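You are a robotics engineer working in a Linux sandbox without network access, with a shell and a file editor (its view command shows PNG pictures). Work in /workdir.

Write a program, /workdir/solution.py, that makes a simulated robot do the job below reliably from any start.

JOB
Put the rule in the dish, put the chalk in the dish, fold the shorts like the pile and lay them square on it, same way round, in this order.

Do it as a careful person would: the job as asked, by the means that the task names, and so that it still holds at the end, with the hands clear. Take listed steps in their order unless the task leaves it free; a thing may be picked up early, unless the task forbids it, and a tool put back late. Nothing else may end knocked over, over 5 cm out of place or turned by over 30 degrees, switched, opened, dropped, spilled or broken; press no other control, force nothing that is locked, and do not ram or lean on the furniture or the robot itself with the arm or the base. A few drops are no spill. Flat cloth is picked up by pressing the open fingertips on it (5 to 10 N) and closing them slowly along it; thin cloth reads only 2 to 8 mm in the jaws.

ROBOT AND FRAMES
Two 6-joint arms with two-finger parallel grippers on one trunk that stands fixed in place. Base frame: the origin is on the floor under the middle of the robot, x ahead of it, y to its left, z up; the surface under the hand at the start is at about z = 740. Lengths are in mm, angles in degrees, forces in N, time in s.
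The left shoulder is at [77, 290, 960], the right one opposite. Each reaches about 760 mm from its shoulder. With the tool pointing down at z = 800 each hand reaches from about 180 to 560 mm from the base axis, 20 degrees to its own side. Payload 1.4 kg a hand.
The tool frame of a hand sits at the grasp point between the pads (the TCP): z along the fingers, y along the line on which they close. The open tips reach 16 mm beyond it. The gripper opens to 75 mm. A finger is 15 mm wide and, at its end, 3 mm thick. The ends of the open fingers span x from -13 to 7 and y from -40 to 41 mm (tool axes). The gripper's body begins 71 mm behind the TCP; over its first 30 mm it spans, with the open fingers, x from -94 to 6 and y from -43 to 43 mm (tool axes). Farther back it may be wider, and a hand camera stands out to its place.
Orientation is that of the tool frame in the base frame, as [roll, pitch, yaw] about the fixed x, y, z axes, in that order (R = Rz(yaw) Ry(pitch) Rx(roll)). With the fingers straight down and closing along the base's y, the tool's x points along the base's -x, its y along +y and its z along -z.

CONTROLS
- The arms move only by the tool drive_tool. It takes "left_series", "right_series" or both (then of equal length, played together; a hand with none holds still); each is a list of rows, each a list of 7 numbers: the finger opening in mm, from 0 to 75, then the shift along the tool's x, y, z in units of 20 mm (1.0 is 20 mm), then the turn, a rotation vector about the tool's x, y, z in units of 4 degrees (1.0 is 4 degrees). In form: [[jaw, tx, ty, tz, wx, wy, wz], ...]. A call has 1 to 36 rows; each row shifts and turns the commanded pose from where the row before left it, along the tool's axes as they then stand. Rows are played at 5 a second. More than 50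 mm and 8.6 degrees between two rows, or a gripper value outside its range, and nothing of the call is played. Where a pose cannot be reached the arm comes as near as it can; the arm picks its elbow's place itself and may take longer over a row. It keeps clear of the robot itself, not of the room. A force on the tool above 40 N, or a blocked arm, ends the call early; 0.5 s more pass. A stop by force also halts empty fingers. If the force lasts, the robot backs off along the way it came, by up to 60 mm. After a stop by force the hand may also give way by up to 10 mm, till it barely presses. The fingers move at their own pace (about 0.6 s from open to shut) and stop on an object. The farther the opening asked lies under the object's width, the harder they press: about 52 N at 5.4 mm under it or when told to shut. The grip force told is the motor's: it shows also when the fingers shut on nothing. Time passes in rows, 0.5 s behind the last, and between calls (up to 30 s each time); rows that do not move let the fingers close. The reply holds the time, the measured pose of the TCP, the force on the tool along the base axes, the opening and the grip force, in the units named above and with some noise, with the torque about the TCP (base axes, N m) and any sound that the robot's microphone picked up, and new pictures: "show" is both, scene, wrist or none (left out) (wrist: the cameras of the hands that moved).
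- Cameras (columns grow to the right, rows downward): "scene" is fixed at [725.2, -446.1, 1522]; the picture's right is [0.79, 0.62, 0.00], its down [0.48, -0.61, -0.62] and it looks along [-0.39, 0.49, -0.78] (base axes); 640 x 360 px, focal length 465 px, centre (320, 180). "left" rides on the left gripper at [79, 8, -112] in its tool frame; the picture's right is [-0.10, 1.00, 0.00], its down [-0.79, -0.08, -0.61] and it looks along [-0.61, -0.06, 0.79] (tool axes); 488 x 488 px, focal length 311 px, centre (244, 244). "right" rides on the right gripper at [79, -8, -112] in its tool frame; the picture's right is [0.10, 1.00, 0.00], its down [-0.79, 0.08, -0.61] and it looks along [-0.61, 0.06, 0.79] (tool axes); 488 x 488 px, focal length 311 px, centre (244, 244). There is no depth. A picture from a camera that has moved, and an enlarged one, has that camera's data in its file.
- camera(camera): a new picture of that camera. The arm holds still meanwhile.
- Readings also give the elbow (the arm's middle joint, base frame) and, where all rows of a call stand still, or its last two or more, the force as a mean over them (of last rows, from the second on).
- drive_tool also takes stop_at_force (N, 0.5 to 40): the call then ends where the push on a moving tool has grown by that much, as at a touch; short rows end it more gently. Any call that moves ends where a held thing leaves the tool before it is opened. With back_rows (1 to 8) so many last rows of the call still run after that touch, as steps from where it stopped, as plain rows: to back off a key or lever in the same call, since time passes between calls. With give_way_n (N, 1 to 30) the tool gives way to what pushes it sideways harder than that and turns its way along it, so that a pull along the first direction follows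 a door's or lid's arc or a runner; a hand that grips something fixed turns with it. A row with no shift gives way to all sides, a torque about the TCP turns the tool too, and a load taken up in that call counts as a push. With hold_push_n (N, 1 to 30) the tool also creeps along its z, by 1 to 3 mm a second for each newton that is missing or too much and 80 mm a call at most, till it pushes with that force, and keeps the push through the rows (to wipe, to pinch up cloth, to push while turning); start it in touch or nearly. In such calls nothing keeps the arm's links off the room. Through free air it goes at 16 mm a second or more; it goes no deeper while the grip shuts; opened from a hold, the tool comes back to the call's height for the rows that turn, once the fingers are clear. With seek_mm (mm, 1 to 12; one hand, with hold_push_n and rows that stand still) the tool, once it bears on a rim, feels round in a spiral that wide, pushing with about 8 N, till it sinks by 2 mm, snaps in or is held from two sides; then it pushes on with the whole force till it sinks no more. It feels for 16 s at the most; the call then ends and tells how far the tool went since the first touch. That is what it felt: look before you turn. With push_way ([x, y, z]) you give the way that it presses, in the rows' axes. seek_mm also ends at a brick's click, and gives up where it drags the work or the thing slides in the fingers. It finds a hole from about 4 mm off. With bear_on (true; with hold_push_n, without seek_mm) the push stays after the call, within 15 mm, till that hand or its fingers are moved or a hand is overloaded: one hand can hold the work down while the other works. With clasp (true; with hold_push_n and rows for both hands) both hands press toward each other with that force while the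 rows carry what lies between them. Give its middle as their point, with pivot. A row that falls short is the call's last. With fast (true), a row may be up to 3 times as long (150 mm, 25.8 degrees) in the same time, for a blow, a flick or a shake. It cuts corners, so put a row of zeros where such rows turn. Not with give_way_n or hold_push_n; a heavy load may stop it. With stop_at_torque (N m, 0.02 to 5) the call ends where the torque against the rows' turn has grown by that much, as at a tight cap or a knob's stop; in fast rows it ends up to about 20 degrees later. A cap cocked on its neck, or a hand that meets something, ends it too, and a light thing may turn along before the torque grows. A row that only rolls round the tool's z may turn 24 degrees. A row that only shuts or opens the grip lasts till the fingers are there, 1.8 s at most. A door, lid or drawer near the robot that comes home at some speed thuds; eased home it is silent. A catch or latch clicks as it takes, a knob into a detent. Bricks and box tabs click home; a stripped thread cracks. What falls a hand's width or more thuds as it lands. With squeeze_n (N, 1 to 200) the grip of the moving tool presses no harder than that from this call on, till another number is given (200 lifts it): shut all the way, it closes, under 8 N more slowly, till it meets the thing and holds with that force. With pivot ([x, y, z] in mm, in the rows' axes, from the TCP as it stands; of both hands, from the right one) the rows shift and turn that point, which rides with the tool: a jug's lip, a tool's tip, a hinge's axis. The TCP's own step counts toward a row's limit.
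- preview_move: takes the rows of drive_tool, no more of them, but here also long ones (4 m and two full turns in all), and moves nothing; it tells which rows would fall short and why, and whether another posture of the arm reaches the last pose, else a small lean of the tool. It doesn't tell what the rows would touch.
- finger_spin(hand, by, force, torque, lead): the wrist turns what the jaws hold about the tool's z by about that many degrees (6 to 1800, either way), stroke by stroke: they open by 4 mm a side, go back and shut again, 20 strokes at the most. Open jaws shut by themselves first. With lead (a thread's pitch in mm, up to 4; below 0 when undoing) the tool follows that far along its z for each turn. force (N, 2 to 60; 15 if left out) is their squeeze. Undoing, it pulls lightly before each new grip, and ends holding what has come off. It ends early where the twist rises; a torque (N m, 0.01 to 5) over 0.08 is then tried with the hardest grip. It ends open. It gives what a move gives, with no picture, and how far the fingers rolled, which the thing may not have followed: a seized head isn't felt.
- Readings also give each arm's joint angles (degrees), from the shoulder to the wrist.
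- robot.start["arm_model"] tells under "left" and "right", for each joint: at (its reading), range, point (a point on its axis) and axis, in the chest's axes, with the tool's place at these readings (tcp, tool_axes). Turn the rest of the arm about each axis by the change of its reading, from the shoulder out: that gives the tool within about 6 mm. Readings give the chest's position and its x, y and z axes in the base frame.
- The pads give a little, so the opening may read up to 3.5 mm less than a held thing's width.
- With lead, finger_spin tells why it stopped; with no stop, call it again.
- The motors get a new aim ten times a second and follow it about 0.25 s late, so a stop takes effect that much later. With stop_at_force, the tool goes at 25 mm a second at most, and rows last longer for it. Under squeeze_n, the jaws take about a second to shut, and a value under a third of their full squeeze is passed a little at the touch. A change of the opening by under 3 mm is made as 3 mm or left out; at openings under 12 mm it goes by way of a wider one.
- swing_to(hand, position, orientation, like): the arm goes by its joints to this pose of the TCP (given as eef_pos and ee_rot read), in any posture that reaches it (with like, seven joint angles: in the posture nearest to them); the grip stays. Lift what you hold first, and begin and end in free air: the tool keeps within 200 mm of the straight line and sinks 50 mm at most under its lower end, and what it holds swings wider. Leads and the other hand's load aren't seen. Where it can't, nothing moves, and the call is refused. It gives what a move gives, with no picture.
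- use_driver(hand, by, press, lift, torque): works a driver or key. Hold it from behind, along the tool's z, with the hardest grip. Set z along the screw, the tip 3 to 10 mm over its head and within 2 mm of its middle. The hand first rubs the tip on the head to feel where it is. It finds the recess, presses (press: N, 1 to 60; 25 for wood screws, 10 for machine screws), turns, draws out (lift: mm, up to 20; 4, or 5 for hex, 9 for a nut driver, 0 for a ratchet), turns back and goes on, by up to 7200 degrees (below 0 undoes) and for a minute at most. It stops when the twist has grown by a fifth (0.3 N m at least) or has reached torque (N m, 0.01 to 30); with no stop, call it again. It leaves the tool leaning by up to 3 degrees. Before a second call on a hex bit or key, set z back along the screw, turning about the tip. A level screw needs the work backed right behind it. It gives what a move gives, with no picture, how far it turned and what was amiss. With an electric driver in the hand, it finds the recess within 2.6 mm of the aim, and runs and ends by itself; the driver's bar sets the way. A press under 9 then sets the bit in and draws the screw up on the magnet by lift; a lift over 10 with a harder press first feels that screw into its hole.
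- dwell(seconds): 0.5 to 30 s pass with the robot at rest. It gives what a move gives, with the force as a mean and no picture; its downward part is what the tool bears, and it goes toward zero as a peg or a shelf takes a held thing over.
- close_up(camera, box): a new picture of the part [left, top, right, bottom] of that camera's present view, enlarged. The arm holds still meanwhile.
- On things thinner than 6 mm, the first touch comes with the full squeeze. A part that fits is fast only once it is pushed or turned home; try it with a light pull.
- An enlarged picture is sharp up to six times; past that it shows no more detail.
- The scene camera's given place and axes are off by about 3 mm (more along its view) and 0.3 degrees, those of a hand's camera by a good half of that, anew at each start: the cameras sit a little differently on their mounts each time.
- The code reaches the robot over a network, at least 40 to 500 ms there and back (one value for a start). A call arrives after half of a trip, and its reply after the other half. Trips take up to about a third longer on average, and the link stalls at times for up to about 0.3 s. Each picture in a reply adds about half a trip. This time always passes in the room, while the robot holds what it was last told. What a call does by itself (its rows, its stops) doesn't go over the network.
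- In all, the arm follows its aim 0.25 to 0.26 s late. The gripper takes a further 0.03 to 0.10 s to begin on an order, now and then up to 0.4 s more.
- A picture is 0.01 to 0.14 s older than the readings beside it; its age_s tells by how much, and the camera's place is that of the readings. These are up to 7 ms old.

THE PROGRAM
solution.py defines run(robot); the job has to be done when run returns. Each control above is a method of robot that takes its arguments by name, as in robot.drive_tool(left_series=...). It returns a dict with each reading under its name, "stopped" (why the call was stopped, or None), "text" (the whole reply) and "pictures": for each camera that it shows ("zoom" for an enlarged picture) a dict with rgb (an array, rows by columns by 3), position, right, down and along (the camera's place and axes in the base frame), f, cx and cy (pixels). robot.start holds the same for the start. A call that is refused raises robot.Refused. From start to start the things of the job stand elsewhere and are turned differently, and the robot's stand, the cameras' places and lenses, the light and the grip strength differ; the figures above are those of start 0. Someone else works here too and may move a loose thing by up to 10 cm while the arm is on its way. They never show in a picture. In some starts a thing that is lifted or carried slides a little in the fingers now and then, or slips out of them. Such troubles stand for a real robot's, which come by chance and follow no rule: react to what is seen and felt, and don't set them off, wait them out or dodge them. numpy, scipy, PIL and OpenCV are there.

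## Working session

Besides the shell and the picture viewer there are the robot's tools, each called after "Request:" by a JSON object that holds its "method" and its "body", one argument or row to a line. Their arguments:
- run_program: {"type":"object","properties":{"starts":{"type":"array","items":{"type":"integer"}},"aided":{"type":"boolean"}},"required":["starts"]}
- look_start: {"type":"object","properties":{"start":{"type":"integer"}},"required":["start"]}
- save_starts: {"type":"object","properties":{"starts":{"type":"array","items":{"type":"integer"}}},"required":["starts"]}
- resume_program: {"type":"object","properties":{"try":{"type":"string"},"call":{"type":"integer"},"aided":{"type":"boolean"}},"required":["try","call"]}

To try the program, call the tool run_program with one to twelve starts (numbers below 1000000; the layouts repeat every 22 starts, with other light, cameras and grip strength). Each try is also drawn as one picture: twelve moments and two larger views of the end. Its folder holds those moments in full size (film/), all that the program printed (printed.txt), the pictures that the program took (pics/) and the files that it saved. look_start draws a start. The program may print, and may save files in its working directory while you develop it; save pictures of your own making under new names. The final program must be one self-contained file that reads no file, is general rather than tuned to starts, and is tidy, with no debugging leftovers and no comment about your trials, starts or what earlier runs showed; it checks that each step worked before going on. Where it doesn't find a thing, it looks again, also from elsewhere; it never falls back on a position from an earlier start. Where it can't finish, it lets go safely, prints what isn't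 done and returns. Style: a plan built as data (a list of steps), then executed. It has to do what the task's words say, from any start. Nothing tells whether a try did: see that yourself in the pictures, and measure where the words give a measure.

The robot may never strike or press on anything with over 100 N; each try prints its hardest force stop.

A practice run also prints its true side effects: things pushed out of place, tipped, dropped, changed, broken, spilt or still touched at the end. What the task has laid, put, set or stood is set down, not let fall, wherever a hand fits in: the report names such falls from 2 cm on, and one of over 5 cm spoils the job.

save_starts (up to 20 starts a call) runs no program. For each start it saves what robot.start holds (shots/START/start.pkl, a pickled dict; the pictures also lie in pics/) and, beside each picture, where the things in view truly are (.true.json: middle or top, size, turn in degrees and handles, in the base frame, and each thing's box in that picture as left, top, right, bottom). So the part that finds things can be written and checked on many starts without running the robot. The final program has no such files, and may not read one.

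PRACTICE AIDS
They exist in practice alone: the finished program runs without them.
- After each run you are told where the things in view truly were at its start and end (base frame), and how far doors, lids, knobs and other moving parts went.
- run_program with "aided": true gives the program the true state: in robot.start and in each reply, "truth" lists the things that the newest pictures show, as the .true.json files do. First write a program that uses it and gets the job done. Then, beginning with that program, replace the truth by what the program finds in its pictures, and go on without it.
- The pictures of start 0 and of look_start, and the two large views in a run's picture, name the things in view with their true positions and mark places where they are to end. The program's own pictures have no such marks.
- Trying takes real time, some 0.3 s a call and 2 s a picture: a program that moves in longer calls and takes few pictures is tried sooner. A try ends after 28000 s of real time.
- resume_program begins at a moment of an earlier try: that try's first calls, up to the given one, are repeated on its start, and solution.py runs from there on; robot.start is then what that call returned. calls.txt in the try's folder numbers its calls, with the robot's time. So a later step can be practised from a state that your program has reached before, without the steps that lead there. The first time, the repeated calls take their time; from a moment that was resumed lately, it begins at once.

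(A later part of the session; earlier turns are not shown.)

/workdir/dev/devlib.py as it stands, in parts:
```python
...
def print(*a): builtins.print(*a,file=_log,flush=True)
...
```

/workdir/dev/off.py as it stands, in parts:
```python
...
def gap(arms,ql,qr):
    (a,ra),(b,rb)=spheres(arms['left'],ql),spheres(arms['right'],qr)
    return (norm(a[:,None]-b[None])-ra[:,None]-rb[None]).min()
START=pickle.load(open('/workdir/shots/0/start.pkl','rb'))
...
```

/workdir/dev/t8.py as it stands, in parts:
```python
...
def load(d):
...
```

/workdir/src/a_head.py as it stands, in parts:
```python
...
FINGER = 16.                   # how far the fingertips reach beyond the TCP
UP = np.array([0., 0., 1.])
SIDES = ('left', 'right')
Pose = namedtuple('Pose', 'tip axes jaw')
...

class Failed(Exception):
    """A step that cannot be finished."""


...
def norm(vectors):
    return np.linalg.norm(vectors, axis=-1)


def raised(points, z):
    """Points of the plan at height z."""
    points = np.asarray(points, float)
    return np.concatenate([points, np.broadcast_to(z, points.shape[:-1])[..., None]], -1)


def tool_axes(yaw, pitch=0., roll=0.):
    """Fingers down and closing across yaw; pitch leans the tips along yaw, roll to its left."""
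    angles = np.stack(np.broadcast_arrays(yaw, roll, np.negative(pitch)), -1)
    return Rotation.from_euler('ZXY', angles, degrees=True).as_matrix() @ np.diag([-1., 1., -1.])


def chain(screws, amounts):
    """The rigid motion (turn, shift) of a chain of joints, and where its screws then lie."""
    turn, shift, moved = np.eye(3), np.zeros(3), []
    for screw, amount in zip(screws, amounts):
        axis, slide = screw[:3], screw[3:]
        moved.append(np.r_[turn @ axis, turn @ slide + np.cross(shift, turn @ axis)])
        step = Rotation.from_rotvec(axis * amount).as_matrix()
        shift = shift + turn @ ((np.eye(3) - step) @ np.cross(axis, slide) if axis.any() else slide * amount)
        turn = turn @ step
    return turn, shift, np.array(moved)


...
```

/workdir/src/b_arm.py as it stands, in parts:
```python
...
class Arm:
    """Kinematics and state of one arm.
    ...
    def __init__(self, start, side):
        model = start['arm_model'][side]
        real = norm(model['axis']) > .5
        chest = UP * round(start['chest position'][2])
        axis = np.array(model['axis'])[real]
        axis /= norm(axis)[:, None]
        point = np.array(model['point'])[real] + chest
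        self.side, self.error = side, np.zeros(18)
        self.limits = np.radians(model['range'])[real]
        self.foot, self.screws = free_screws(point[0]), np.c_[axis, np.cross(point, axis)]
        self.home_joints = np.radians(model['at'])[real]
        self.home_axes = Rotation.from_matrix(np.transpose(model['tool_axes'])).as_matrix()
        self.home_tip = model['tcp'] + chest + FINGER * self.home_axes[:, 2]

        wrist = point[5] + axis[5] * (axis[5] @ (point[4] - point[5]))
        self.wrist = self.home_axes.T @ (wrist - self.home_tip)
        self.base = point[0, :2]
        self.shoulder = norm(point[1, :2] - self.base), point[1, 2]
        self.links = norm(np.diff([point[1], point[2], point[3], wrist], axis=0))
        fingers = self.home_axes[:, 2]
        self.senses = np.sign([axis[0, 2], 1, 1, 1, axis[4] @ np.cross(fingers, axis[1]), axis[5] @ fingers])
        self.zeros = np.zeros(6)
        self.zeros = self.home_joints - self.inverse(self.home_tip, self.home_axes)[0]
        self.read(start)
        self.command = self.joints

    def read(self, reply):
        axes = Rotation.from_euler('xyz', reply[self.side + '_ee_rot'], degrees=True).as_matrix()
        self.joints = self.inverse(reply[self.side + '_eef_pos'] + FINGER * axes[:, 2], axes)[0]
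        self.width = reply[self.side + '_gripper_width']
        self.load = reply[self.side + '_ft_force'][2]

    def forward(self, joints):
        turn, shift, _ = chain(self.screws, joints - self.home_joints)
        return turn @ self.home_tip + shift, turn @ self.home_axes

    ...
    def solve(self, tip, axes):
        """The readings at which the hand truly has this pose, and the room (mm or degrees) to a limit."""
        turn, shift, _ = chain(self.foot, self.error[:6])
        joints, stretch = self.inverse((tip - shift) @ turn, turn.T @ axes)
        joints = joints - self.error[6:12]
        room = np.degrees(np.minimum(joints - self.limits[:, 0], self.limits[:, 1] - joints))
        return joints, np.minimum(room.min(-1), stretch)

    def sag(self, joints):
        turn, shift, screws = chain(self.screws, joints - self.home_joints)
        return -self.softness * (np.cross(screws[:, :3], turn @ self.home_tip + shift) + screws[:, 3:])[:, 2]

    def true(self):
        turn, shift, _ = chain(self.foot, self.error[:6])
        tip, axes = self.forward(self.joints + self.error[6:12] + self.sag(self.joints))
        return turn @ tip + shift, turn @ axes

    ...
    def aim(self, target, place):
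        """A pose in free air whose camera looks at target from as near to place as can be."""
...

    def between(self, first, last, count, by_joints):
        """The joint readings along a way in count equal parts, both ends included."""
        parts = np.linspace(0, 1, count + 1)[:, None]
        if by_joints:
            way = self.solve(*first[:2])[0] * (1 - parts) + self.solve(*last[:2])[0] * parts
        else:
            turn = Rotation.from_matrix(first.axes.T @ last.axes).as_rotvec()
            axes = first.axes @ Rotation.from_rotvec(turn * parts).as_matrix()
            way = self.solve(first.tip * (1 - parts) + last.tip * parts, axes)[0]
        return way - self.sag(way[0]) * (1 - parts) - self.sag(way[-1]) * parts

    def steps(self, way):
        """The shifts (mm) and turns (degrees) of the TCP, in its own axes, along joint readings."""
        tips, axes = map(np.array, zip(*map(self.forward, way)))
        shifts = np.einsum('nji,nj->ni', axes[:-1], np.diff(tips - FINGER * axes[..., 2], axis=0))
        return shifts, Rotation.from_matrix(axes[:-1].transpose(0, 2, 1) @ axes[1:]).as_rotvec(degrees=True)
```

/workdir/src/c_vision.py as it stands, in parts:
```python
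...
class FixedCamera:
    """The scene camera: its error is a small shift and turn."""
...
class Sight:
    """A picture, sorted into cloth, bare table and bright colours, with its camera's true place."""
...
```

```bash
cd /workdir; cat dev/lib.py; echo ------; cat dev/e7.py; echo ------; cat dev/e11.py; echo -----; cat dev/e12.py
```

```text
import pickle, time, builtins
_log=open('my.txt','a')
def print(*a): builtins.print(*a,file=_log,flush=True)
from PIL import Image
class Log:
    def __init__(self, robot):
        self.robot = robot; self.start = robot.start; self.Refused = robot.Refused
        self.calls = [('start', {}, robot.start)]; self.last = robot.start
    def __getattr__(self, name):
        f = getattr(self.robot, name)
        def call(**kw):
            t = time.time()
            r = f(**kw)
            r['real'] = time.time() - t
            self.calls.append((name, kw, r))
            if 'left_eef_pos' in r or 'right_eef_pos' in r: self.last = r
            return r
        return call
    def save(self):
        pickle.dump(self.calls, open('log.pkl', 'wb'))

def rpy_R(r):
    return Rot.from_euler('xyz', r, degrees=True).as_matrix()

def rows_between(p0, R0, p1, R1, jaw, step=25., turn=6.):
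    rv = Rot.from_matrix(R0.T @ R1).as_rotvec()
    n = max(1, int(np.ceil(max(np.linalg.norm(p1 - p0) / step, np.degrees(np.linalg.norm(rv)) / turn))))
    rows = []; R = R0
    for i in range(n):
        rows.append([jaw, *(R.T @ (p1 - p0) / n / 20), *(np.degrees(rv) / n / 4)])
        R = R @ rotv(rv / n)
    return [[float(v) for v in r] for r in rows]

def rows_of(poses, p0, R0):
    """poses: list of (p, R, jaw)"""
    rows = []
    for p, R, jaw in poses:
        rows.append([float(jaw), *map(float, R0.T @ (p - p0) / 20), *map(float, np.degrees(Rot.from_matrix(R0.T @ R).as_rotvec()) / 4)])
        p0, R0 = p, R
    return rows

class Arm:
    def __init__(self, robot, side):
        self.robot, self.side = robot, side
        self.kin = Kin(robot.start, side)
        self.read(robot.start); self.reset(); self.jaw = float(np.clip(round(robot.start[side + '_gripper_width']), 0, 75))
        if self.jaw < 30: self.jaw = 0.
    def read(self, r):
        s = self.side
        self.mp = np.array(r[s + '_eef_pos']); self.mR = rpy_R(r[s + '_ee_rot'])
        self.mq = np.radians(np.array(r[s + '_joint angles'])[self.kin.idx]); self.width = r[s + '_gripper_width']
    def reset(self):
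        self.p, self.R, self.q = self.mp.copy(), self.mR.copy(), self.mq.copy()
    def joint_path(self, p, R, step=35., turn=7., jaw=None):
        q1, e = self.kin.ik(np.array(p, float), R, self.q, margin=1.5)
        if e > 1: print('unreachable', self.side, p, round(e, 1))
        for n in range(1, 200):
            P = [self.kin.fk(self.q + (q1 - self.q) * t) for t in np.linspace(0, 1, n + 1)]
            if all(np.linalg.norm(b[0] - a[0]) <= step and Rot.from_matrix(a[1].T @ b[1]).magnitude() <= np.radians(turn) for a, b in zip(P, P[1:])): break
        return [(p, R, self.jaw if jaw is None else jaw) for p, R in P[1:]]
    def line(self, p, R=None, step=25., turn=6., jaw=None, frm=None):
        p0, R0 = (self.p, self.R) if frm is None else frm[:2]
        p = np.array(p, float); R = R0 if R is None else R
        rv = Rot.from_matrix(R0.T @ R).as_rotvec()
        n = max(1, int(np.ceil(max(np.linalg.norm(p - p0) / step, np.degrees(np.linalg.norm(rv)) / turn))))
        return [(p0 + (p - p0) * t, R0 @ rotv(rv * t), self.jaw if jaw is None else jaw) for t in np.linspace(0, 1, n + 1)[1:]]

def play(robot, arms, paths, **kw):
    """paths: dict side -> list of poses"""
    n = max(len(p) for p in paths.values())
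    paths = {s: p + [p[-1]] * (n - len(p)) for s, p in paths.items()}
    show = kw.pop('show', None)
    for i in range(0, n, 36):
        args = {s + '_series': rows_of(p[i:i + 36], arms[s].p, arms[s].R) for s, p in paths.items()}
        if show and i + 36 >= n: args['show'] = show
        r = robot.drive_tool(**args, **kw)
        short = 'out of reach' in r['text']
        for s, a in arms.items():
            a.read(r)
            if s in paths:
                a.p, a.R, a.jaw = paths[s][i:i + 36][-1]
                a.q = a.kin.ik(a.p, a.R, a.mq)[0]
                r[s + '_cmd'] = (a.p, a.R, a.q)
                if r['stopped'] or short or 'hold_push_n' in kw: a.reset()
        if short or r['stopped']:
            print('  !', [l for l in r['text'].split('\n') if 'reach' in l or 'stop' in l])
        if r['stopped']: break
    return r

import os
TIP = np.array([0., 0, 16])
Z = 740.
def variant(tag):
    for i in range(100):
        try:
            os.close(os.open(f'/tmp/variant_{tag}_{i}', os.O_CREAT | os.O_EXCL)); return i
        except FileExistsError: pass
def at_tip(tip, R): return np.array(tip, float) - R @ TIP
def tool2(yaw, pitch=0., roll=0.):
    """yaw of the ridge; tips leaned forward along the ridge by pitch; then leaned toward the left of the ridge by roll"""
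    return rotv([0, 0, np.radians(yaw)]) @ rotv([np.radians(roll), 0, 0]) @ rotv([0, -np.radians(pitch), 0]) @ DOWN
def say(r, side, tag=''):
    print(tag, r['clock'], r[side+'_eef_pos'], r[side+'_ee_rot'], r[side+'_ft_force'], 'w', r[side+'_gripper_width'], r[side+'_grasp_force'], 'stop' if r['stopped'] else '')
def shorts(r):
    t = [t for t in r.get('truth', []) if t['name'] == 'work shorts']
    return t[0] if t else None
def pinch(robot, arms, goals, opening=75., force=7., rows=8, top=Z, show=None):
    """goals: side -> (xy, R)"""
    play(robot, arms, {s: arms[s].joint_path(at_tip([*xy, top + 70], R), R, jaw=opening) for s, (xy, R) in goals.items()})
    play(robot, arms, {s: arms[s].line(at_tip([*xy, top + 22], R), R) for s, (xy, R) in goals.items()})
    for s, (xy, R) in goals.items():
        a = arms[s]; way = [float(v) for v in R.T @ [0, 0, -1]]
        r = play(robot, arms, {s: a.line(a.p) * 3}, hold_push_n=force, push_way=way); say(r, s, 'touch')
        r = play(robot, arms, {s: [(a.p, a.R, j) for j in np.linspace(opening, 0, rows + 1)[1:]] + [(a.p, a.R, 0.)]}, hold_push_n=force, push_way=way, **({'show': show} if show else {})); say(r, s, 'shut')
    return r
def spline(arm, keys, step=25., turn=6.):
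    """keys: list of (tip, R); through tip points"""
    out = []; frm = None
    for k in keys:
        out += arm.line(at_tip(k[0], k[1]), k[1], step, turn, jaw=k[2] if len(k) > 2 else (out[-1][2] if out else None), frm=frm); frm = out[-1]
    return out
def run(robot):
    robot = Log(robot)
    try: body(robot, {s: Arm(robot, s) for s in ('left', 'right')})
    finally: robot.save()

def start_no():
    return int(os.getcwd().split('start')[-1].split('_')[0])
def tools(yaw, pitch, roll):
    yaw, pitch, roll = np.broadcast_arrays(yaw, pitch, roll)
    return Rot.from_euler('ZXY', np.c_[yaw.ravel(), roll.ravel(), -pitch.ravel()], degrees=True).as_matrix() @ DOWN
HULL = np.array([[106, y, -122] for y in (-25, 25)] + [[x, y, -71] for x in (-94, 6) for y in (-43, 43)] + [[-44, y, -200] for y in (-45, 45)], float)
def fit_tool(arm, tip, yaw, pitch=0., roll=0., rolls=None, room=10., floor=Z + 10, w=1.):
    """reachable (pitch, roll) nearest to the wish"""
    Pp, Rr = np.meshgrid(np.arange(-80, 81, 2.), np.arange(-86, 87, 2.) if rolls is None else rolls)
    Pp, Rr = Pp.ravel(), Rr.ravel()
    Rs = tools(yaw, Pp, Rr); ps = np.asarray(tip, float) - Rs @ TIP
    q, rm = arm.kin.solve(ps, Rs)
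    low = (ps[:, None, 2] + Rs[:, 2] @ HULL.T).min(1)
    cost = (Pp - pitch) ** 2 + w * (Rr - roll) ** 2 + 1e3 * np.maximum(room - rm, 0) ** 2 + 1e3 * np.maximum(floor - low, 0) ** 2
    i = cost.argmin()
    if rm[i] < 2: print('  no reach', arm.side, np.round(tip), Pp[i], Rr[i], round(rm[i], 1))
    return Rs[i], Pp[i], Rr[i]
def touch(robot, arms, s, force):
    a = arms[s]
    for i in range(6):
        z0 = a.mp[2]
        r = play(robot, arms, {s: a.line(a.p) * 3}, hold_push_n=force, push_way=[float(v) for v in a.R.T @ [0, 0, -1]])
        if z0 - a.mp[2] < 5 and r[s + '_ft_force'][2] > force / 2: break
    say(r, s, f'touch {i} tipz {(a.mp + a.mR @ TIP)[2]:.1f}')
def pinch(robot, arms, goals, opening=75., force=7., rows=6, top=Z, show='wrist', shift=None):
    play(robot, arms, {s: arms[s].joint_path(at_tip([*xy, top + 70], R), R, jaw=opening) for s, (xy, R) in goals.items()})
    play(robot, arms, {s: arms[s].line(at_tip([*xy, top + 18], R), R) for s, (xy, R) in goals.items()})
    for s, (xy, R) in goals.items():
        a = arms[s]; touch(robot, arms, s, force)
        d = np.zeros(3) if shift is None else np.r_[shift[s], 0]
        r = play(robot, arms, {s: [(a.p + d * t, a.R, opening * (1 - t)) for t in np.linspace(0, 1, rows + 1)[1:]] + [(a.p + d, a.R, 0.)]}, hold_push_n=force, push_way=[float(v) for v in a.R.T @ [0, 0, -1]], show=show); say(r, s, 'shut')
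    return r
def together(arms, keys, step=30., turn=7.):
    """keys: side -> list of (tip, R[, jaw]); equal number of rows per key"""
    out = {s: [] for s in keys}
    for i in range(len(next(iter(keys.values())))):
        frm = {s: out[s][-1] if out[s] else (arms[s].p, arms[s].R, arms[s].jaw) for s in keys}
        goal = {s: (at_tip(*keys[s][i][:2]), keys[s][i][1], keys[s][i][2] if len(keys[s][i]) > 2 else frm[s][2]) for s in keys}
        n = max(len(arms[s].line(goal[s][0], goal[s][1], step, turn, frm=frm[s])) for s in keys)
        for s in keys:
            rv = Rot.from_matrix(frm[s][1].T @ goal[s][1]).as_rotvec()
            out[s] += [(frm[s][0] + (goal[s][0] - frm[s][0]) * t, frm[s][1] @ rotv(rv * t), goal[s][2]) for t in np.linspace(0, 1, n + 1)[1:]]
    return out
def tip_of(a): return a.p + a.R @ TIP
def snap(robot, centre=(450, -250, 780), half=330):
    p = robot.start['pictures']['scene'] if 'scene' in robot.start.get('pictures', {}) else robot.camera(camera='scene')['pictures']['scene']
    robot.start.setdefault('pictures', {})['scene'] = p
    d = np.array(centre) - p['position']; z = d @ p['along']
    u, v, h = p['cx'] + p['f'] * (d @ p['right']) / z, p['cy'] + p['f'] * (d @ p['down']) / z, half * p['f'] / z
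    h = min(h, 179); w = h * 16 / 9; u = np.clip(u, w, 640 - w); v = np.clip(v, h, 360 - h)
    return robot.close_up(camera='scene', box=[int(u - w), int(v - h), int(u + w), int(v + h)])
def tell(r, tag=''):
    t = shorts(r)
    if t: print(tag, 'own', np.array(t['own_corners']).astype(int).tolist(), 'neck', t['neck'], 'top', t['top_z'])

def spheres(k, q):
    p, R, _, P = k.fk(q, True); w = p + R @ k.wrist
    seg = lambda a, b, n: a + (b - a) * np.linspace(0, 1, n)[:, None]
    T = lambda pts: p + np.array(pts, float) @ R.T
    parts = [(seg(P[1], P[2], 7), 60), (seg(P[2], P[3], 7), 55), (seg(P[3], w, 3), 70), (T([[-44, 0, -130]]), 55), (T([[-66, 0, -90], [-22, 0, -90]]), 48), (T([[82, 0, -120]]), 35), (T([[35, 0, -125]]), 20), (T([[0, 0, 0], [-10, 0, -40]]), 22)]
    return np.vstack([a for a, _ in parts]), np.concatenate([[r] * len(a) for a, r in parts])
def gap(arms, poses):
    (a, ra), (b, rb) = [spheres(arms[s].kin, arms[s].kin.solve(*poses[s][:2])[0]) for s in ('left', 'right')]
    return (np.linalg.norm(a[:, None] - b[None], axis=-1) - ra[:, None] - rb[None]).min()
def report(arms, paths, tag=''):
    n = len(paths['left'])
    print(tag, 'gap', [int(gap(arms, {s: paths[s][i] for s in paths})) for i in range(n)])
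    for s in paths: print('  room', s, [int(arms[s].kin.solve(p, R)[1]) for p, R, _ in paths[s]])
import cv2
edge = lambda u: np.interp(u, [-195, -125, -25, 0, 50, 112, 183, 240, 285], [317, 312, 300, 286, 279, 262, 233, 198, 196])
def axes(ang): return np.array([np.cos(ang), np.sin(ang)]), np.array([-np.sin(ang), np.cos(ang)])
def project(p, P):
    d = np.asarray(P, float) - p['position']; z = d @ np.asarray(p['along'])
    return np.stack([p['cx'] + p['f'] * (d @ np.asarray(p['right'])) / z, p['cy'] + p['f'] * (d @ np.asarray(p['down'])) / z], -1)
def greenness(rgb):
    c = cv2.GaussianBlur(rgb.astype('f4'), (0, 0), 1.)
    return (c[..., 1] - (c[..., 0] + 2 * c[..., 2]) / 3) / (c.mean(-1) + 10)
def edge_offset(pic, xy, out, z):
    along = np.array([out[1], -out[0]]); t = np.arange(-8, 9, 2.); v = np.arange(-30, 30.1, .5)
    P = xy + t[:, None, None] * along + v[None, :, None] * out
    uv = project(pic, np.concatenate([P, np.full(P.shape[:2] + (1,), z)], -1)).astype('f4')
    g = cv2.remap(greenness(pic['rgb']), uv[..., 0] - .5, uv[..., 1] - .5, cv2.INTER_LINEAR) > .13
    return np.median(v[0] + g.sum(1) * .5)
def true_tip(a): return a.mp + a.mR @ TIP
def edge_pinch(robot, arms, s, xy, R, out, depth, opening=60., force=7.):
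    """xy: point of the edge"""
    a = arms[s]; want = depth - opening / 2
    play(robot, arms, {s: a.joint_path(at_tip([*xy, Z + 70], R), R, jaw=75.)})
    r = play(robot, arms, {s: a.line(at_tip([*xy, Z + 22], R), R)}, show='wrist')
    for i in range(3):
        tip = true_tip(a); off = edge_offset(r['pictures'][s], tip[:2], out, Z + 4); print(s, 'edge', off, tip.round(1))
        if abs(off) < 25: break
        r = play(robot, arms, {s: a.line(a.p + np.r_[out * off, 0])}, show='wrist')
    play(robot, arms, {s: a.line(a.p + np.r_[out * (off - want), 0], jaw=opening) * 1 + [(a.p + np.r_[out * (off - want), 0], a.R, opening)]})
    touch(robot, arms, s, force)
    tip = true_tip(a); pic = robot.camera(camera=s)['pictures'][s]; off = edge_offset(pic, tip[:2], out, tip[2] + 3); print(s, 'edge at touch', off, 'depth', off + opening / 2)
    d = np.r_[-out * opening / 2, 0]
    r = play(robot, arms, {s: [(a.p + d * t, a.R, opening * (1 - t)) for t in np.linspace(0, 1, 5)[1:]] + [(a.p + d, a.R, 0.)] * 2}, hold_push_n=force, push_way=[float(v) for v in a.R.T @ [0, 0, -1]], show='wrist'); say(r, s, 'shut')
    return tip[:2] - out * opening / 2, off + opening / 2
def frame(robot):
    t = shorts(robot.start); hem, waist = np.array(t['own_corners'][1][:2]), np.array(t['own_corners'][2][:2])
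    ang = np.arctan2(*(waist - hem)[::-1]) - np.arctan2(121, 480)
    U, V = axes(ang); return (hem + U * 195 + V * 317 + waist - U * 285 + V * 196) / 2, U, V, np.degrees(ang)
def down_way(a): return [float(v) for v in a.R.T @ [0, 0, -1]]
def pinch2(robot, arms, s, xy, Rt, force=10., squeeze=15., opening=75., n=8, top=Z + 6, shift=(0, 0)):
    a = arms[s]
    play(robot, arms, {s: a.joint_path(at_tip([*xy, top + 60], Rt), Rt, jaw=opening)})
    play(robot, arms, {s: a.line(at_tip([*xy, top + 12], Rt), Rt)})
    touch(robot, arms, s, force)
    js = list(np.linspace(opening, 14, n + 1)[1:]) if n else []
    path = [(a.p + np.r_[np.array(shift) * (1 - j / opening), 0] + a.R[:, 0] * .3 * (i % 2 - .5), a.R, j) for i, j in enumerate(js + [0.] * 6)]
    r = play(robot, arms, {s: path}, hold_push_n=force, push_way=down_way(a), squeeze_n=squeeze, show='wrist'); say(r, s, 'shut')
    return r
def shut(robot, arms, s, force, squeeze, show='wrist'):
    a = arms[s]
    for i in range(3):
        r = play(robot, arms, {s: [(a.p, a.R, 0.)] * 4}, hold_push_n=force, push_way=down_way(a), squeeze_n=squeeze, show=show); say(r, s, 'shut')
        if not r['stopped']: break
    return r
from scipy.optimize import minimize, brentq
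def turn_rates(vg=250., ug=49.):
    u, v = np.meshgrid(np.arange(-190, 285, 10.), np.arange(5, 320, 10.)); m = (v < edge(u)) & (v > -u * .25)
    P = np.c_[np.abs(u[m] - 12) + 12 - ug, vg - v[m]]; P = P[np.linalg.norm(P, axis=1) > 50]
    az = np.radians(np.arange(-180, 181, 5.)); w = []
    for a in az:
        def moment(o):
            vel = np.array([np.cos(a), np.sin(a)]) + o * np.c_[-P[:, 1], P[:, 0]]
            return ((P[:, 0] * vel[:, 1] - P[:, 1] * vel[:, 0]) / np.linalg.norm(vel, axis=1)).sum()
        w.append(brentq(moment, -.1, .1))
    c = P.mean(0)
    return az, np.array(w), np.arctan2(-c[1], -c[0])
def tow(path, th, model):
    az, w, axis = model; out = [th]; off = []
    for d in np.diff(path, axis=0):
        a = wrap(np.arctan2(d[1], d[0]) - th); off.append(wrap(a - axis))
        th = th + np.interp(a, az, w) * np.hypot(*d); out.append(th)
    return np.array(out), np.array(off)
def bezier(P, n=40):
    t = np.linspace(0, 1, n + 1)[:, None]
    return (1 - t) ** 3 * P[0] + 3 * t * (1 - t) ** 2 * P[1] + 3 * t * t * (1 - t) * P[2] + t ** 3 * P[3]
def plan_tow(K0, th0, K1, th1, model, base=(60, -300), reach=700.):
    def cost(x):
        path = bezier([K0, x[:2], x[2:], K1]); th, off = tow(path, th0, model)
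        return (np.degrees(th[-1] - th1) * 3) ** 2 + (np.degrees(off) ** 6).mean() ** (1 / 3) / 5 + (np.maximum(np.linalg.norm(path - base, axis=1) - reach, 0) ** 2).sum()
    x = minimize(cost, np.r_[K0 + (K1 - K0) / 3 + [50, 0], K0 + (K1 - K0) * .75 + [130, 0]], method='Nelder-Mead', options=dict(maxiter=500)).x
    path = bezier([K0, x[:2], x[2:], K1]); return (path, *tow(path, th0, model))
------
def S1(robot, arms, depth=25., uL=-135, uR=215, target=(450, -35), rollR=40, bulge=.08, sweep=0):
    L, R = arms['left'], arms['right']
    o = np.array(shorts(robot.start)['centre'][:2]) - [468, -260]
    U, V = axes(np.radians(-5)); C = np.array([425, -257]) + o
    u = {'left': uL, 'right': uR}
    s_ = {}
    play(robot, arms, {'left': L.joint_path([330, 250, 950], tool2(0)), 'right': R.joint_path([400, -200, 950], tool2(0, 15))})
    for s in u:
        xy = C + U * u[s] + V * edge(u[s])
        Rt, p, r = fit_tool(arms[s], [*(xy + V * 10), Z + 30], -5, (0 if xy[0] > 300 else -12), 0, rolls=[0.]); print(s, xy, p, r)
        at, d = edge_pinch(robot, arms, s, xy, Rt, V, depth)
        u[s] = (at - C) @ U; s_[s] = edge(u[s]) - d
    print(u, s_); snap(robot)
    v0 = {s: (tip_of(arms[s])[:2] - C) @ V for s in u}
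    C2 = np.array(target, float)
    def keys(pts):
        out = {s: [] for s in u}
        for pt, rl, rr in pts:
            for s, roll, pitch in (('left', rl, -5), ('right', rr, 35)):
                tip = np.r_[pt[s][0] + U * u[s] + V * pt[s][1], Z + pt[s][2]]
                out[s].append((tip, fit_tool(arms[s], tip, -5, pitch, roll)[0]))
        return out
    d = s_['left'] - s_['right']
    def pts(Cc, v, z, ang):
        a = np.radians(ang)
        return {'left': (Cc, v, z), 'right': (Cc, v - d * np.cos(a), max(8, z - d * np.sin(a)))}
    k = s_['left'] / 253
    path = together(arms, keys([(pts(C, v0['left'], 90, 20), -10, 0), (pts((C + C2) / 2, 215 * k, 180 * k, 45), -35, 0), (pts(C2, 160 * k, 240 * k, 62), -50, 10)])); report(arms, path, 'slide')
    r = play(robot, arms, path, show='wrist'); tell(r, 'slid'); snap(robot)
    t = shorts(r); hem, waist = np.array(t['own_corners'][1][:2]), np.array(t['own_corners'][2][:2])
    ang = np.arctan2(*(waist - hem)[::-1]) - np.arctan2(121, 480); print('angle', np.degrees(ang))
    U, V = axes(ang); C3 = (hem + U * 195 + V * 317 + waist - U * 285 + V * 196) / 2; print('C3', C3, 'wanted', C2)
    def tri(t):
        out = {}
        for s in u:
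            r_ = s_[s] - 8; k = 1 + bulge * 4 * t * (1 - t)
            out[s] = (C3, -r_ * t * k, 16 + r_ * (1 - t) * k)
        return out
    path = together(arms, keys([(tri(0), -70, 20), (tri(.25), -70, 25), (tri(.5), -65, 30), (tri(.75), -60, rollR)])); report(arms, path, 'over')
    r = play(robot, arms, path, show='wrist'); tell(r, 'mid'); snap(robot)
    path = together(arms, keys([(tri(1), -50, rollR)]), step=15); report(arms, path, 'down')
    r = play(robot, arms, path, show='wrist'); tell(r, 'down'); snap(robot); say(r, 'left'); say(r, 'right')
    r = play(robot, arms, {s: arms[s].line(arms[s].p + [0, 0, 6], jaw=20.) * 4 for s in u}, show='wrist')
    if sweep: r = play(robot, arms, {s: arms[s].line(arms[s].p - np.r_[V * sweep, 0], step=10) for s in u}, show='wrist')
    r = play(robot, arms, {s: arms[s].line(arms[s].p - arms[s].R[:, 2] * 30 + [0, 0, 50]) for s in u}, show='wrist')
    r = play(robot, arms, {'left': L.joint_path([330, 200, 980], tool2(0, 10))})
    r = play(robot, arms, {'right': R.joint_path([250, -600, 980], tool2(-45, 10))}, show='both'); tell(r, 'end'); snap(robot, (480, -200, 750), 230)

def body(robot, arms):
    S1(robot, arms, **{15: dict(depth=18), 46: dict(depth=27), 3: dict(depth=27, sweep=35), 33: dict(depth=18, sweep=25, uL=-150, uR=235)}[start_no()])
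------
def body(robot, arms):
    L, R = arms['left'], arms['right']
    C, U, V, ang = frame(robot); k = variant('a'); print('variant', k)
    v = {'right': -250, 'left': -42}; pit = {'right': 12, 'left': 32}; Rt = {s: tool2(-92, pit[s]) for s in v}; u0 = 12
    play(robot, arms, {'right': R.joint_path([400, -350, 900], tool2(-70, 15))})
    xy = {s: C + U * u0 + V * v[s] for s in v}
    for h in (70, 18):
        path = {s: arms[s].joint_path(at_tip([*xy[s], Z + h], Rt[s]), Rt[s], jaw=75.) for s in v}
        print('gap', gap(arms, {s: path[s][-1] for s in v}), [arms[s].kin.solve(*path[s][-1][:2])[1] for s in v])
        play(robot, arms, path)
    for s in v: touch(robot, arms, s, 12); shut(robot, arms, s, 12, 20)
    snap(robot, (480, -200, 800), 250)
    def keys(pts): return {s: [(tip, fit_tool(arms[s], tip, -92, pit[s], roll)[0]) for u, z, roll in pts for tip in [np.r_[C + U * u + V * v[s], Z + z]]] for s in v}
    path = together(arms, keys([(40, 60, 10), (120, 140, 40), (195, 210, 65)]), step=20); report(arms, path)
    r = play(robot, arms, path, show='wrist'); tell(r); snap(robot, (480, -200, 800), 250)
    path = together(arms, keys([(195, 185, 65), (150, 150, 65), (100, 100, 60)]), step=15); report(arms, path)
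    r = play(robot, arms, path, show='wrist'); tell(r); snap(robot, (480, -200, 800), 250)
    path = together(arms, keys([(30, 28, 55)]), step=15); report(arms, path)
    r = play(robot, arms, path, show='wrist'); tell(r); snap(robot, (480, -200, 800), 250); say(r, 'left'); say(r, 'right')
    r = play(robot, arms, {'left': L.line(L.p + [0, 0, 5], jaw=40.) * 3 + L.line(L.p - L.R[:, 2] * 70 + [0, 0, 15], jaw=40.)})
    r = play(robot, arms, {'left': L.joint_path([380, 100, 1000], tool2(-70, 10))}, show='wrist'); tell(r); snap(robot, (500, -200, 780), 200)
-----
def body(robot, arms):
    L, R = arms['left'], arms['right']; k = variant('a')
    P = np.array([474., -753]); pa = np.radians(7); PU, PV = axes(pa)
    model = turn_rates(); K0 = tip_of(R)[:2]; K1 = P - PU * 100 - PV * 92
    path, th, off = plan_tow(K0, np.radians(-4), K1, pa, model); print(K0, K1, np.degrees(th[::5]).round())
    s = np.r_[0, np.cumsum(np.linalg.norm(np.diff(path, axis=0), axis=1))]
    into = 158 - (path - P) @ PV
    z = Z + np.interp(into, [-150, -30, 150, 260], [28, 62, 62, 56])
    poses = []
    for p, t, h in zip(path[1:], th[1:], z[1:]):
        Rt = fit_tool(R, [*p, h], np.degrees(t) - 88, 12, 55, floor=h + 10)[0]; poses.append((at_tip([*p, h], Rt), Rt, 0.))
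    full = []
    for p, Rt, j in poses: full += R.line(p, Rt, frm=full[-1] if full else None, step=22)
    n = len(full)
    for i in range(5):
        r = play(robot, arms, {'right': full[n * i // 5:n * (i + 1) // 5]}); say(r, 'right'); tell(r); snap(robot, (*tip_of(R)[:2] + [50, 70], 780), 230)
    r = play(robot, arms, {'right': R.line(R.p + [0, 0, 5], jaw=40.) * 3 + R.line(R.p - R.R[:, 2] * 70 + [0, 0, 15], jaw=40.)})
    r = play(robot, arms, {'right': R.joint_path([330, -620, 1020], tool2(-60, 10))}, show='both'); tell(r, 'end'); snap(robot, (470, -750, 780), 200)
```

View /workdir/start0/pics/000_scene.png

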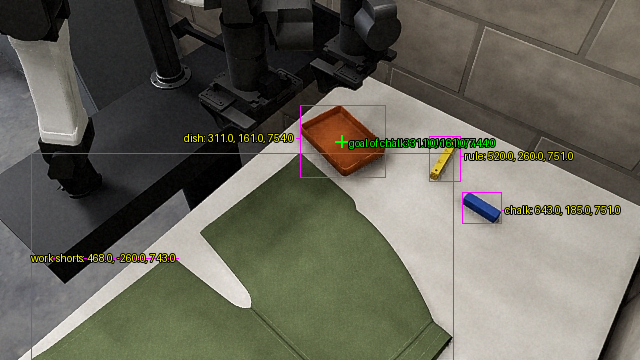

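```bash
cd /workdir; ls runs | tail -40; ls runs/026_*; ls runs/026_*/pics; cat shots/0/pics/000_scene.true.json 2>/dev/null | head -100; ls shots/0 shots/0/pics
```

```text
007_start21
009_start15
012_start15
012_start3
012_start33
012_start46
013_start15
013_start3
013_start33
013_start46
014_start15
014_start3
014_start33
014_start46
015_start15
015_start3
015_start33
015_start46
016_start15
016_start3
016_start39
016_start46
017_start46
018_start46
019_start46
020_start46
021_start46
022_start46
023_start46
024_start46
025_start46
026_start46
027_start0
027_start1
027_start15
027_start16
027_start2
027_start20
027_start21
027_start4
calls.txt
film
film.png
log.pkl
my.txt
pics
printed.txt
solution.py
065_left.json
065_left.png
068_scene.json
068_scene.png
069_zoom.json
069_zoom.png
071_zoom.json
071_zoom.png
074_zoom.json
074_zoom.png
076_zoom.json
076_zoom.png
079_zoom.json
079_zoom.png
081_right.json
081_right.png
081_scene.json
081_scene.png
082_zoom.json
082_zoom.png
{"time_s": 0.0, "things": [{"name": "rule", "centre": [520.0, 260.0, 751.0], "size": [125.0, 16.0, 22.0], "yaw": 97.0, "tilt": 0, "foot_top_z": [740.0, 762.0], "box": [429, 136, 460, 181]}, {"name": "crew dish", "top": [311.0, 161.0, 744.0], "size": [114.0, 164.0], "yaw": -105.0}, {"name": "chalk", "centre": [643.0, 185.0, 751.0], "size": [75.0, 22.0, 22.0], "yaw": -4.0, "tilt": 0, "foot_top_z": [740.0, 762.0], "box": [462, 192, 501, 223]}, {"name": "work shorts", "centre": [468.0, -260.0, 743.0], "corners": [[691.0, -479.0, 747.0], [725.0, -87.0, 751.0], [259.0, 77.0, 746.0], [203.0, -555.0, 746.0]], "top_z": 758.0, "own_corners": [[259.0, 77.0, 746.0], [203.0, -555.0, 746.0], [691.0, -479.0, 747.0], [725.0, -87.0, 751.0]], "lies_open": 1.0, "neck": [709.0, -281.0, 742.0], "box": [31, 153, 453, 360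]}, {"name": "dish", "centre": [311.0, 161.0, 754.0], "size": [120.0, 170.0, 28.0], "yaw": -105.0, "tilt": 0, "foot_top_z": [740.0, 768.0], "box": [300, 105, 385, 177]}]}shots/0:
pics
start.pkl

shots/0/pics:
000_left.json
000_left.png
000_left.true.json
000_right.json
000_right.png
000_right.true.json
000_scene.json
000_scene.png
000_scene.true.json
```

View /workdir/runs/026_start46/film.png

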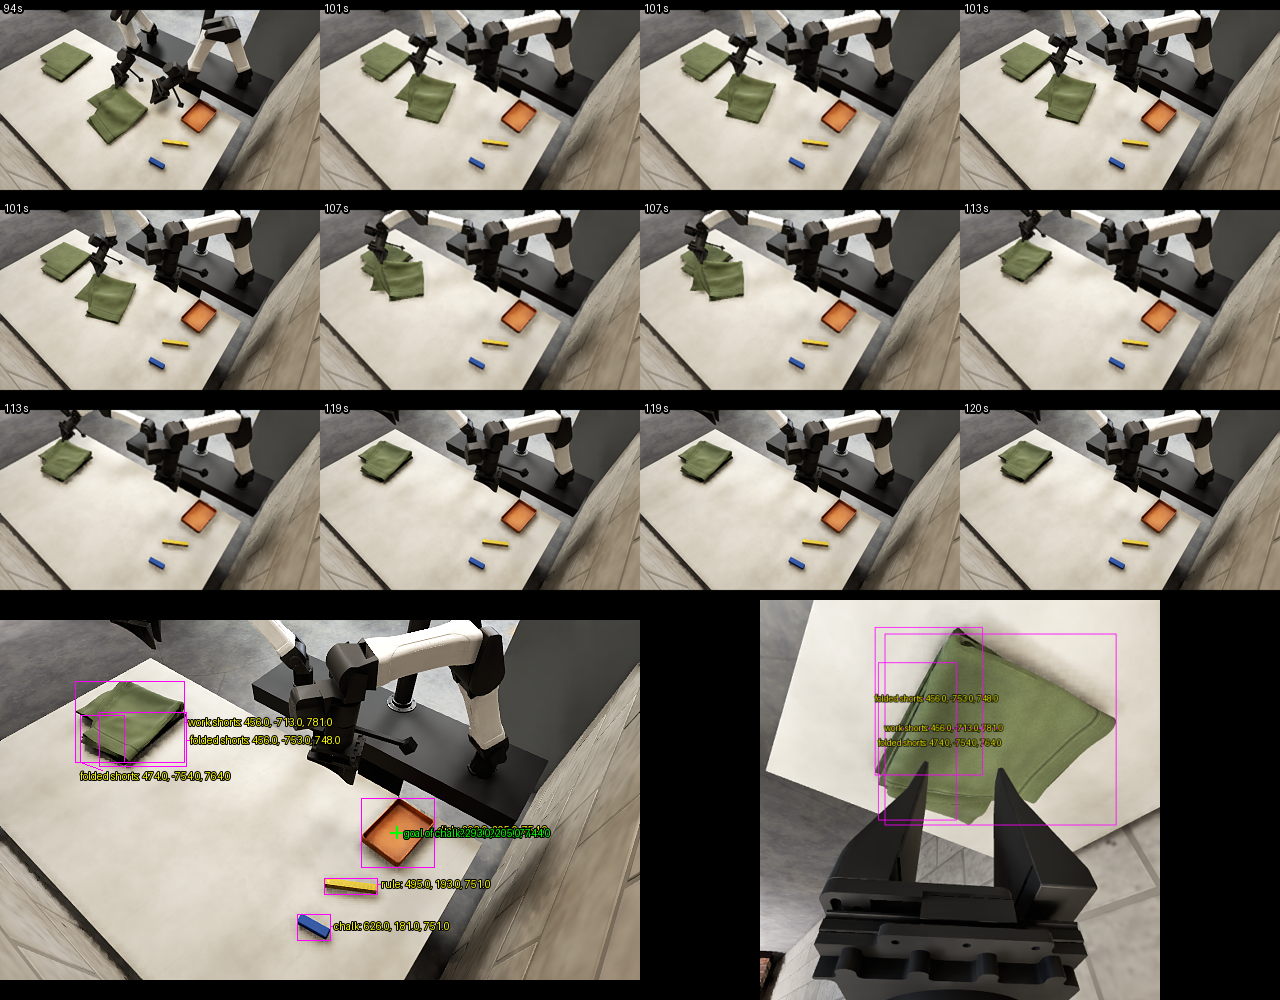

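```bash
cd /workdir; cat runs/026_start46/my.txt | head -40; cat runs/026_start46/printed.txt | head; cat runs/026_start46/calls.txt | head -100 | cut -c1-150 | tail -30
```

```text
[ 432.07645751 -276.95957094] [ 385.95736443 -856.50118029] [-4. 13. 27. 38. 45. 47. 41. 27.  7.]
 100.5 [430.0, -421.5, 782.9] [124.5, 8.1, 98.7] [-0.4, 1.8, 1.9] w 7.2 32.5 
 own [[591, -399, 741], [620, -428, 742], [661, -280, 745], [641, -281, 765]] neck [585.0, -101.0, 749.0] top 790.0
 104.1 [481.2, -555.3, 807.2] [125.8, 8.4, 120.2] [-1.2, 4.7, 0.0] w 7.2 31.9 
 own [[622, -490, 741], [658, -511, 742], [647, -351, 745], [628, -360, 765]] neck [510.0, -212.0, 750.0] top 816.0
 107.1 [509.4, -650.5, 813.9] [123.8, 13.0, 118.5] [-1.8, 3.5, 0.9] w 7.2 32.3 
 own [[636, -564, 741], [675, -588, 741], [654, -428, 745], [636, -437, 766]] neck [502.0, -304.0, 750.0] top 821.0
 110.2 [467.4, -751.9, 807.1] [123.8, 16.1, 98.6] [1.5, -1.7, -2.4] w 7.2 32.3 
 own [[605, -668, 760], [646, -724, 741], [673, -586, 744], [661, -582, 768]] neck [577.0, -416.0, 749.0] top 810.0
 113.3 [366.3, -845.6, 809.1] [123.2, 12.9, 80.3] [1.2, -2.1, -0.2] w 7.2 32.8 
 own [[532, -808, 774], [558, -877, 773], [626, -744, 774], [607, -740, 796]] neck [582.0, -553.0, 771.0] top 811.0
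unreachable right [330, -620, 1020] 36.9
end own [[532, -808, 773], [558, -877, 773], [626, -744, 774], [607, -740, 795]] neck [582.0, -553.0, 773.0] top 801.0
32 60.0 s drive_tool
33 61.4 s drive_tool
34 62.8 s drive_tool
35 69.7 s drive_tool
36 71.3 s drive_tool
37 72.7 s drive_tool
38 79.1 s drive_tool
39 79.6 s close_up
40 84.2 s drive_tool
41 84.7 s close_up
42 88.0 s drive_tool
43 88.5 s close_up
44 90.9 s drive_tool
45 91.5 s close_up
46 93.8 s drive_tool
47 97.2 s drive_tool
48 100.5 s drive_tool
49 100.9 s camera
50 101.3 s close_up
51 104.1 s drive_tool
52 104.4 s close_up
53 107.1 s drive_tool
54 107.4 s close_up
55 110.2 s drive_tool
56 110.6 s close_up
57 113.3 s drive_tool
58 113.7 s close_up
59 116.1 s drive_tool
60 119.3 s drive_tool
61 119.9 s close_up
```

```bash
cd /workdir; python3 - <<'EOF'
import re
p='src/b_arm.py'; s=open(p).read()
s=s.replace("""        self.read(start)
        self.command = self.joints
""","""        self.read(start)
        self.aimed = self.forward(self.joints)[1]      # the tool's axes as last commanded
""")
s=s[:s.index("    def between(self")]+'''    def between(self, first, last, count, by_joints):
        """The joint readings along a way in count equal parts, both ends included."""
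        parts = np.linspace(0, 1, count + 1)[:, None]
        if by_joints:
            way = self.solve(*first[:2])[0] * (1 - parts) + self.solve(*last[:2])[0] * parts
        else:
            turn = Rotation.from_matrix(first.axes.T @ last.axes).as_rotvec()
            axes = first.axes @ Rotation.from_rotvec(turn * parts).as_matrix()
            way = self.solve(first.tip * (1 - parts) + last.tip * parts, axes)[0]
        way = way - self.sag(way[0]) * (1 - parts) - self.sag(way[-1]) * parts
        return np.clip(way, self.limits[:, 0] + .02, self.limits[:, 1] - .02)

    def steps(self, way, first_axes=None):
        """The shifts (mm) and turns (degrees) of the TCP, in its own axes, along joint readings."""
        tips, axes = map(np.array, zip(*map(self.forward, way)))
        axes[0] = axes[0] if first_axes is None else first_axes
        shifts = np.einsum('nji,nj->ni', axes[:-1], np.diff(tips - FINGER * axes[..., 2], axis=0))
        return shifts, Rotation.from_matrix(axes[:-1].transpose(0, 2, 1) @ axes[1:]).as_rotvec(degrees=True)

    def count(self, first, last, step, by_joints):
        """How many rows of at most step mm a way takes."""
        shifts, turns = self.steps(self.between(first, last, 12, by_joints))
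        return int(12 * max(norm(shifts).max() / step, norm(turns).max() / 5.5)) + 1


'''
open(p,'w').write(s)
EOF
cat > src/d_hands.py <<'EOF'
# ---------------------------------------------------------------- moving

class Hands:
    """Moves both arms in true poses and takes pictures."""

    def __init__(self, robot):
        self.robot, self.scene = robot, FixedCamera()
        self.arms = {side: Arm(robot.start, side) for side in SIDES}
        self.jaws = {side: 75. for side in SIDES}

    def pose(self, side):
        return Pose(*self.arms[side].true(), None)

    def holds(self, side, least=1.):
        return self.jaws[side] == 0 and self.arms[side].width > least

    def look(self, *cameras):
        return [Sight(self.robot.camera(camera=name)['pictures'][name], self.arms.get(name, self.scene))
                for name in cameras]

    def look_at(self, side, target, offset):
        """Takes a picture of target from about that far off."""
        self.travel(**{side: self.arms[side].aim(target, target + offset)})
        return self.look(side)

    def play(self, rows, **options):
        """Plays rows of any number. Tells why they stopped early, if so."""
        for first in range(0, len(next(iter(rows.values()))), 36):
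            reply = self.robot.drive_tool(**{side + '_series': series[first:first + 36]
                                             for side, series in rows.items()}, **options)
            for arm in self.arms.values():
                arm.read(reply)
            if reply['stopped']:
                break
        for side in rows:
            arm = self.arms[side]
            axes = arm.forward(arm.joints)[1]
            if reply['stopped'] or Rotation.from_matrix(axes.T @ arm.aimed).magnitude() > np.radians(2.8):
                arm.aimed = axes
        return reply['stopped']

    def move(self, keys, step=30., by_joints=False, rest=0, **options):
        """Drives the hands through their lists of key poses, in step."""
        keys = {side: [self.pose(side), *poses] for side, poses in keys.items()}
        counts = np.max([[self.arms[side].count(first, last, step, by_joints) for first, last in zip(poses, poses[1:])]
                         for side, poses in keys.items()], axis=0)
        rows = {}
        for side, poses in keys.items():
            arm, way, jaws = self.arms[side], [self.arms[side].joints], []
            for first, last, count in zip(poses, poses[1:], counts):
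                self.jaws[side] = self.jaws[side] if last.jaw is None else float(last.jaw)
                way += list(arm.between(first, last, count, by_joints)[1:])
                jaws += [self.jaws[side]] * count
            shifts, turns = arm.steps(way + way[-1:] * rest, arm.aimed)
            rows[side] = np.c_[jaws + jaws[-1:] * rest, shifts / 20, turns / 4].tolist()
            arm.aimed = arm.forward(way[-1])[1]
        return self.play(rows, **options)

    def travel(self, **goals):
        """Swings the hands through free air."""
        if self.move({side: [goal] for side, goal in goals.items()}, 38., by_joints=True):
            raise Failed('a hand was stopped on its way')

    def settle(self, step=30., **goals):
        """Goes straight to the poses, and makes up for what the soft joints stay behind."""
        for _ in range(3):
            stopped = self.move({side: [goal] for side, goal in goals.items()}, step)
            if stopped or all(norm(self.pose(side).tip - goal.tip) < 2 for side, goal in goals.items()):
                return stopped

    def grip(self, side, jaw, rows=4, **options):
        self.jaws[side] = float(jaw)
        return self.play({side: [[self.jaws[side]] + [0.] * 6] * rows}, **options)

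    def pressing(self, side, force):
        """The options of a call in which the hand presses down with this force."""
        return dict(hold_push_n=force, push_way=(-self.pose(side).axes[2]).tolist())

    def touch(self, side, force):
        """Lets the hand sink until it bears on something."""
        for _ in range(6):
            height = self.pose(side).tip[2]
            self.grip(side, self.jaws[side], 3, **self.pressing(side, force))
            if height - self.pose(side).tip[2] < 4:
                return
        raise Failed(f'the {side} hand finds nothing under it')

    def withdraw(self, *sides):
        """Draws open hands back along their fingers, and up."""
        self.move({side: [backed(self.pose(side), 40, 15), backed(self.pose(side), 60, 70)] for side in sides})

    def park(self, *sides):
        self.travel(**{side: Pose(np.array(PARKED[side][:3]), tool_axes(*PARKED[side][3:]), 75) for side in sides})


EOF
python3 - <<'EOF'
p='/workdir/src/a_head.py'; s=open(p).read()
s=s.replace('''def chain(screws''','''def backed(pose, back=0., up=0., jaw=None):
    """A pose drawn back along the fingers and raised."""
    return Pose(pose.tip - back * pose.axes[:, 2] + up * UP, pose.axes, jaw)


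def chain(screws''')
s=s.replace('''

class Failed''','''
# Poses in free air, as fingertip x, y, z and yaw, pitch, roll. The survey's bend each joint both ways.
PARKED = dict(left=(260, 300, 1000, 0, 0, 0), right=(250, -600, 970, -50, 0, 0))
SURVEY = dict(
    left=[(290, 30, 1040, 25, -35, -45), (260, 10, 1070, 50, -15, -30), (290, -40, 1070, -65, 25, 30),
          (310, 20, 840, -50, 40, -30), (430, -40, 920, -145, -35, 35), (560, 70, 870, -115, 30, 40),
          (450, 110, 1060, -130, 5, 25), (300, 250, 990, -95, 30, 25)],
    right=[(280, -360, 950, -10, 0, 20), (260, -20, 880, -5, 5, -15), (250, -160, 940, 110, -35, -35),
           (520, -210, 870, 90, 5, 0), (410, -380, 940, 90, -25, -25), (510, -380, 1060, 95, 10, -30),
           (500, -220, 980, -80, 0, 15), (350, -260, 960, -115, -20, 40)])


class Failed''')
open(p,'w').write(s)
EOF
cat > dev/t11.py <<'EOF'
exec(open('dev/off.py').read())
arms={s:Arm(START,s) for s in SIDES}
P=lambda v: Pose(np.array(v[:3],float),tool_axes(*v[3:]),75)
for s in SIDES:
    o='right' if s=='left' else 'left'; qo=arms[o].solve(*P(PARKED[o])[:2])[0]
    seq=[PARKED[s]]+SURVEY[s]+[PARKED[s]]
    for a,b in zip(seq,seq[1:]):
        w=arms[s].between(P(a),P(b),20,True)
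        g=min(gap(arms,*( (q,qo) if s=='left' else (qo,q))) for q in w)
        F=[arms[s].forward(q) for q in w]
        H=np.array([t+np.vstack([Arm.hull,[0,0,0]])@R.T for t,R in F]).reshape(-1,3)
        print(s,b,'rows',arms[s].count(P(a),P(b),38,True),'room',arms[s].solve(*P(b)[:2])[1].round(),'gap',round(g),'minz',H[:,2].min().round(),'minx',H[:,0].min().round(),'max|y|',np.abs(H[:,1]).max().round())
EOF
python3 dev/t11.py; python3 -c "
import pickle
r=pickle.load(open('/workdir/shots/0/start.pkl','rb'))
print(r.keys()); m=r['arm_model']['left']; print({k:m[k] for k in m})"
```

```text
left (290, 30, 1040, 25, -35, -45) rows 12 room 18.0 gap 350 minz 996.0 minx 153.0 max|y| 345.0
left (260, 10, 1070, 50, -15, -30) rows 10 room 27.0 gap 318 minz 1022.0 minx 138.0 max|y| 224.0
left (290, -40, 1070, -65, 25, 30) rows 24 room 19.0 gap 229 minz 1050.0 minx 116.0 max|y| 174.0
left (310, 20, 840, -50, 40, -30) rows 13 room 41.0 gap 229 minz 841.0 minx 135.0 max|y| 188.0
left (430, -40, 920, -145, -35, 35) rows 24 room 33.0 gap 202 minz 826.0 minx 198.0 max|y| 188.0
left (560, 70, 870, -115, 30, 40) rows 11 room 21.0 gap 202 minz 862.0 minx 227.0 max|y| 242.0
left (450, 110, 1060, -130, 5, 25) rows 8 room 16.0 gap 438 minz 873.0 minx 331.0 max|y| 250.0
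left (300, 250, 990, -95, 30, 25) rows 7 room 19.0 gap 438 minz 989.0 minx 177.0 max|y| 414.0
left (260, 300, 1000, 0, 0, 0) rows 21 room 4.0 gap 497 minz 982.0 minx 141.0 max|y| 427.0
right (280, -360, 950, -10, 0, 20) rows 9 room 12.0 gap 489 minz 950.0 minx 162.0 max|y| 699.0
right (260, -20, 880, -5, 5, -15) rows 12 room 12.0 gap 129 minz 881.0 minx 143.0 max|y| 482.0
right (250, -160, 940, 110, -35, -35) rows 20 room 23.0 gap 129 minz 881.0 minx 79.0 max|y| 209.0
right (520, -210, 870, 90, 5, 0) rows 14 room 13.0 gap 181 minz 872.0 minx 79.0 max|y| 328.0
right (410, -380, 940, 90, -25, -25) rows 8 room 35.0 gap 390 minz 872.0 minx 293.0 max|y| 418.0
right (510, -380, 1060, 95, 10, -30) rows 8 room 12.0 gap 428 minz 940.0 minx 293.0 max|y| 515.0
right (500, -220, 980, -80, 0, 15) rows 33 room 20.0 gap 369 minz 981.0 minx 317.0 max|y| 515.0
right (350, -260, 960, -115, -20, 40) rows 8 room 12.0 gap 369 minz 959.0 minx 160.0 max|y| 367.0
right (250, -600, 970, -50, 0, 0) rows 17 room 4.0 gap 397 minz 959.0 minx 160.0 max|y| 699.0
dict_keys(['stopped', 'text', 'clock', 'left_eef_pos', 'left_ee_rot', 'left_ft_force', 'left_moment', 'left_gripper_width', 'left_grasp_force', 'left_joint angles', 'left_elbow', 'right_eef_pos', 'right_ee_rot', 'right_ft_force', 'right_moment', 'right_gripper_width', 'right_grasp_force', 'right_joint angles', 'right_elbow', 'chest position', 'chest axes', 'pictures', 'arm_model'])
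{'at': [30.02, 14.18, 0.0, 94.7, 70.72, 89.57, 29.5], 'range': [[-148.0, 173.0], [-88.0, 118.0], [0.0, 0.0], [2.0, 175.0], [-88.0, 88.0], [2.0, 178.0], [-118.0, 118.0]], 'point': [[60.0, 300.0, -40.9], [77.3, 290.0, 0.0], [77.3, 290.0, 0.0], [133.3, 257.6, 256.0], [350.8, 131.9, 233.4], [385.5, 111.9, 159.7], [351.4, 131.3, 124.1]], 'axis': [[0.0, 0.0, -1.0], [0.5004, 0.8658, 0.0], [0.0, 0.0, 0.0], [0.5004, 0.8658, 0.0], [0.5004, 0.8658, 0.0], [0.8658, -0.5004, 0.0069], [-0.0022, 0.01, 0.9999]], 'slides': [False, False, False, False, False, False, False], 'tcp': [307.7, 130.4, -7.0], 'tool_axes': [[-1.0, 0.0091, -0.0023], [0.0091, 0.9999, -0.01], [0.0022, -0.01, -0.9999]]}
```

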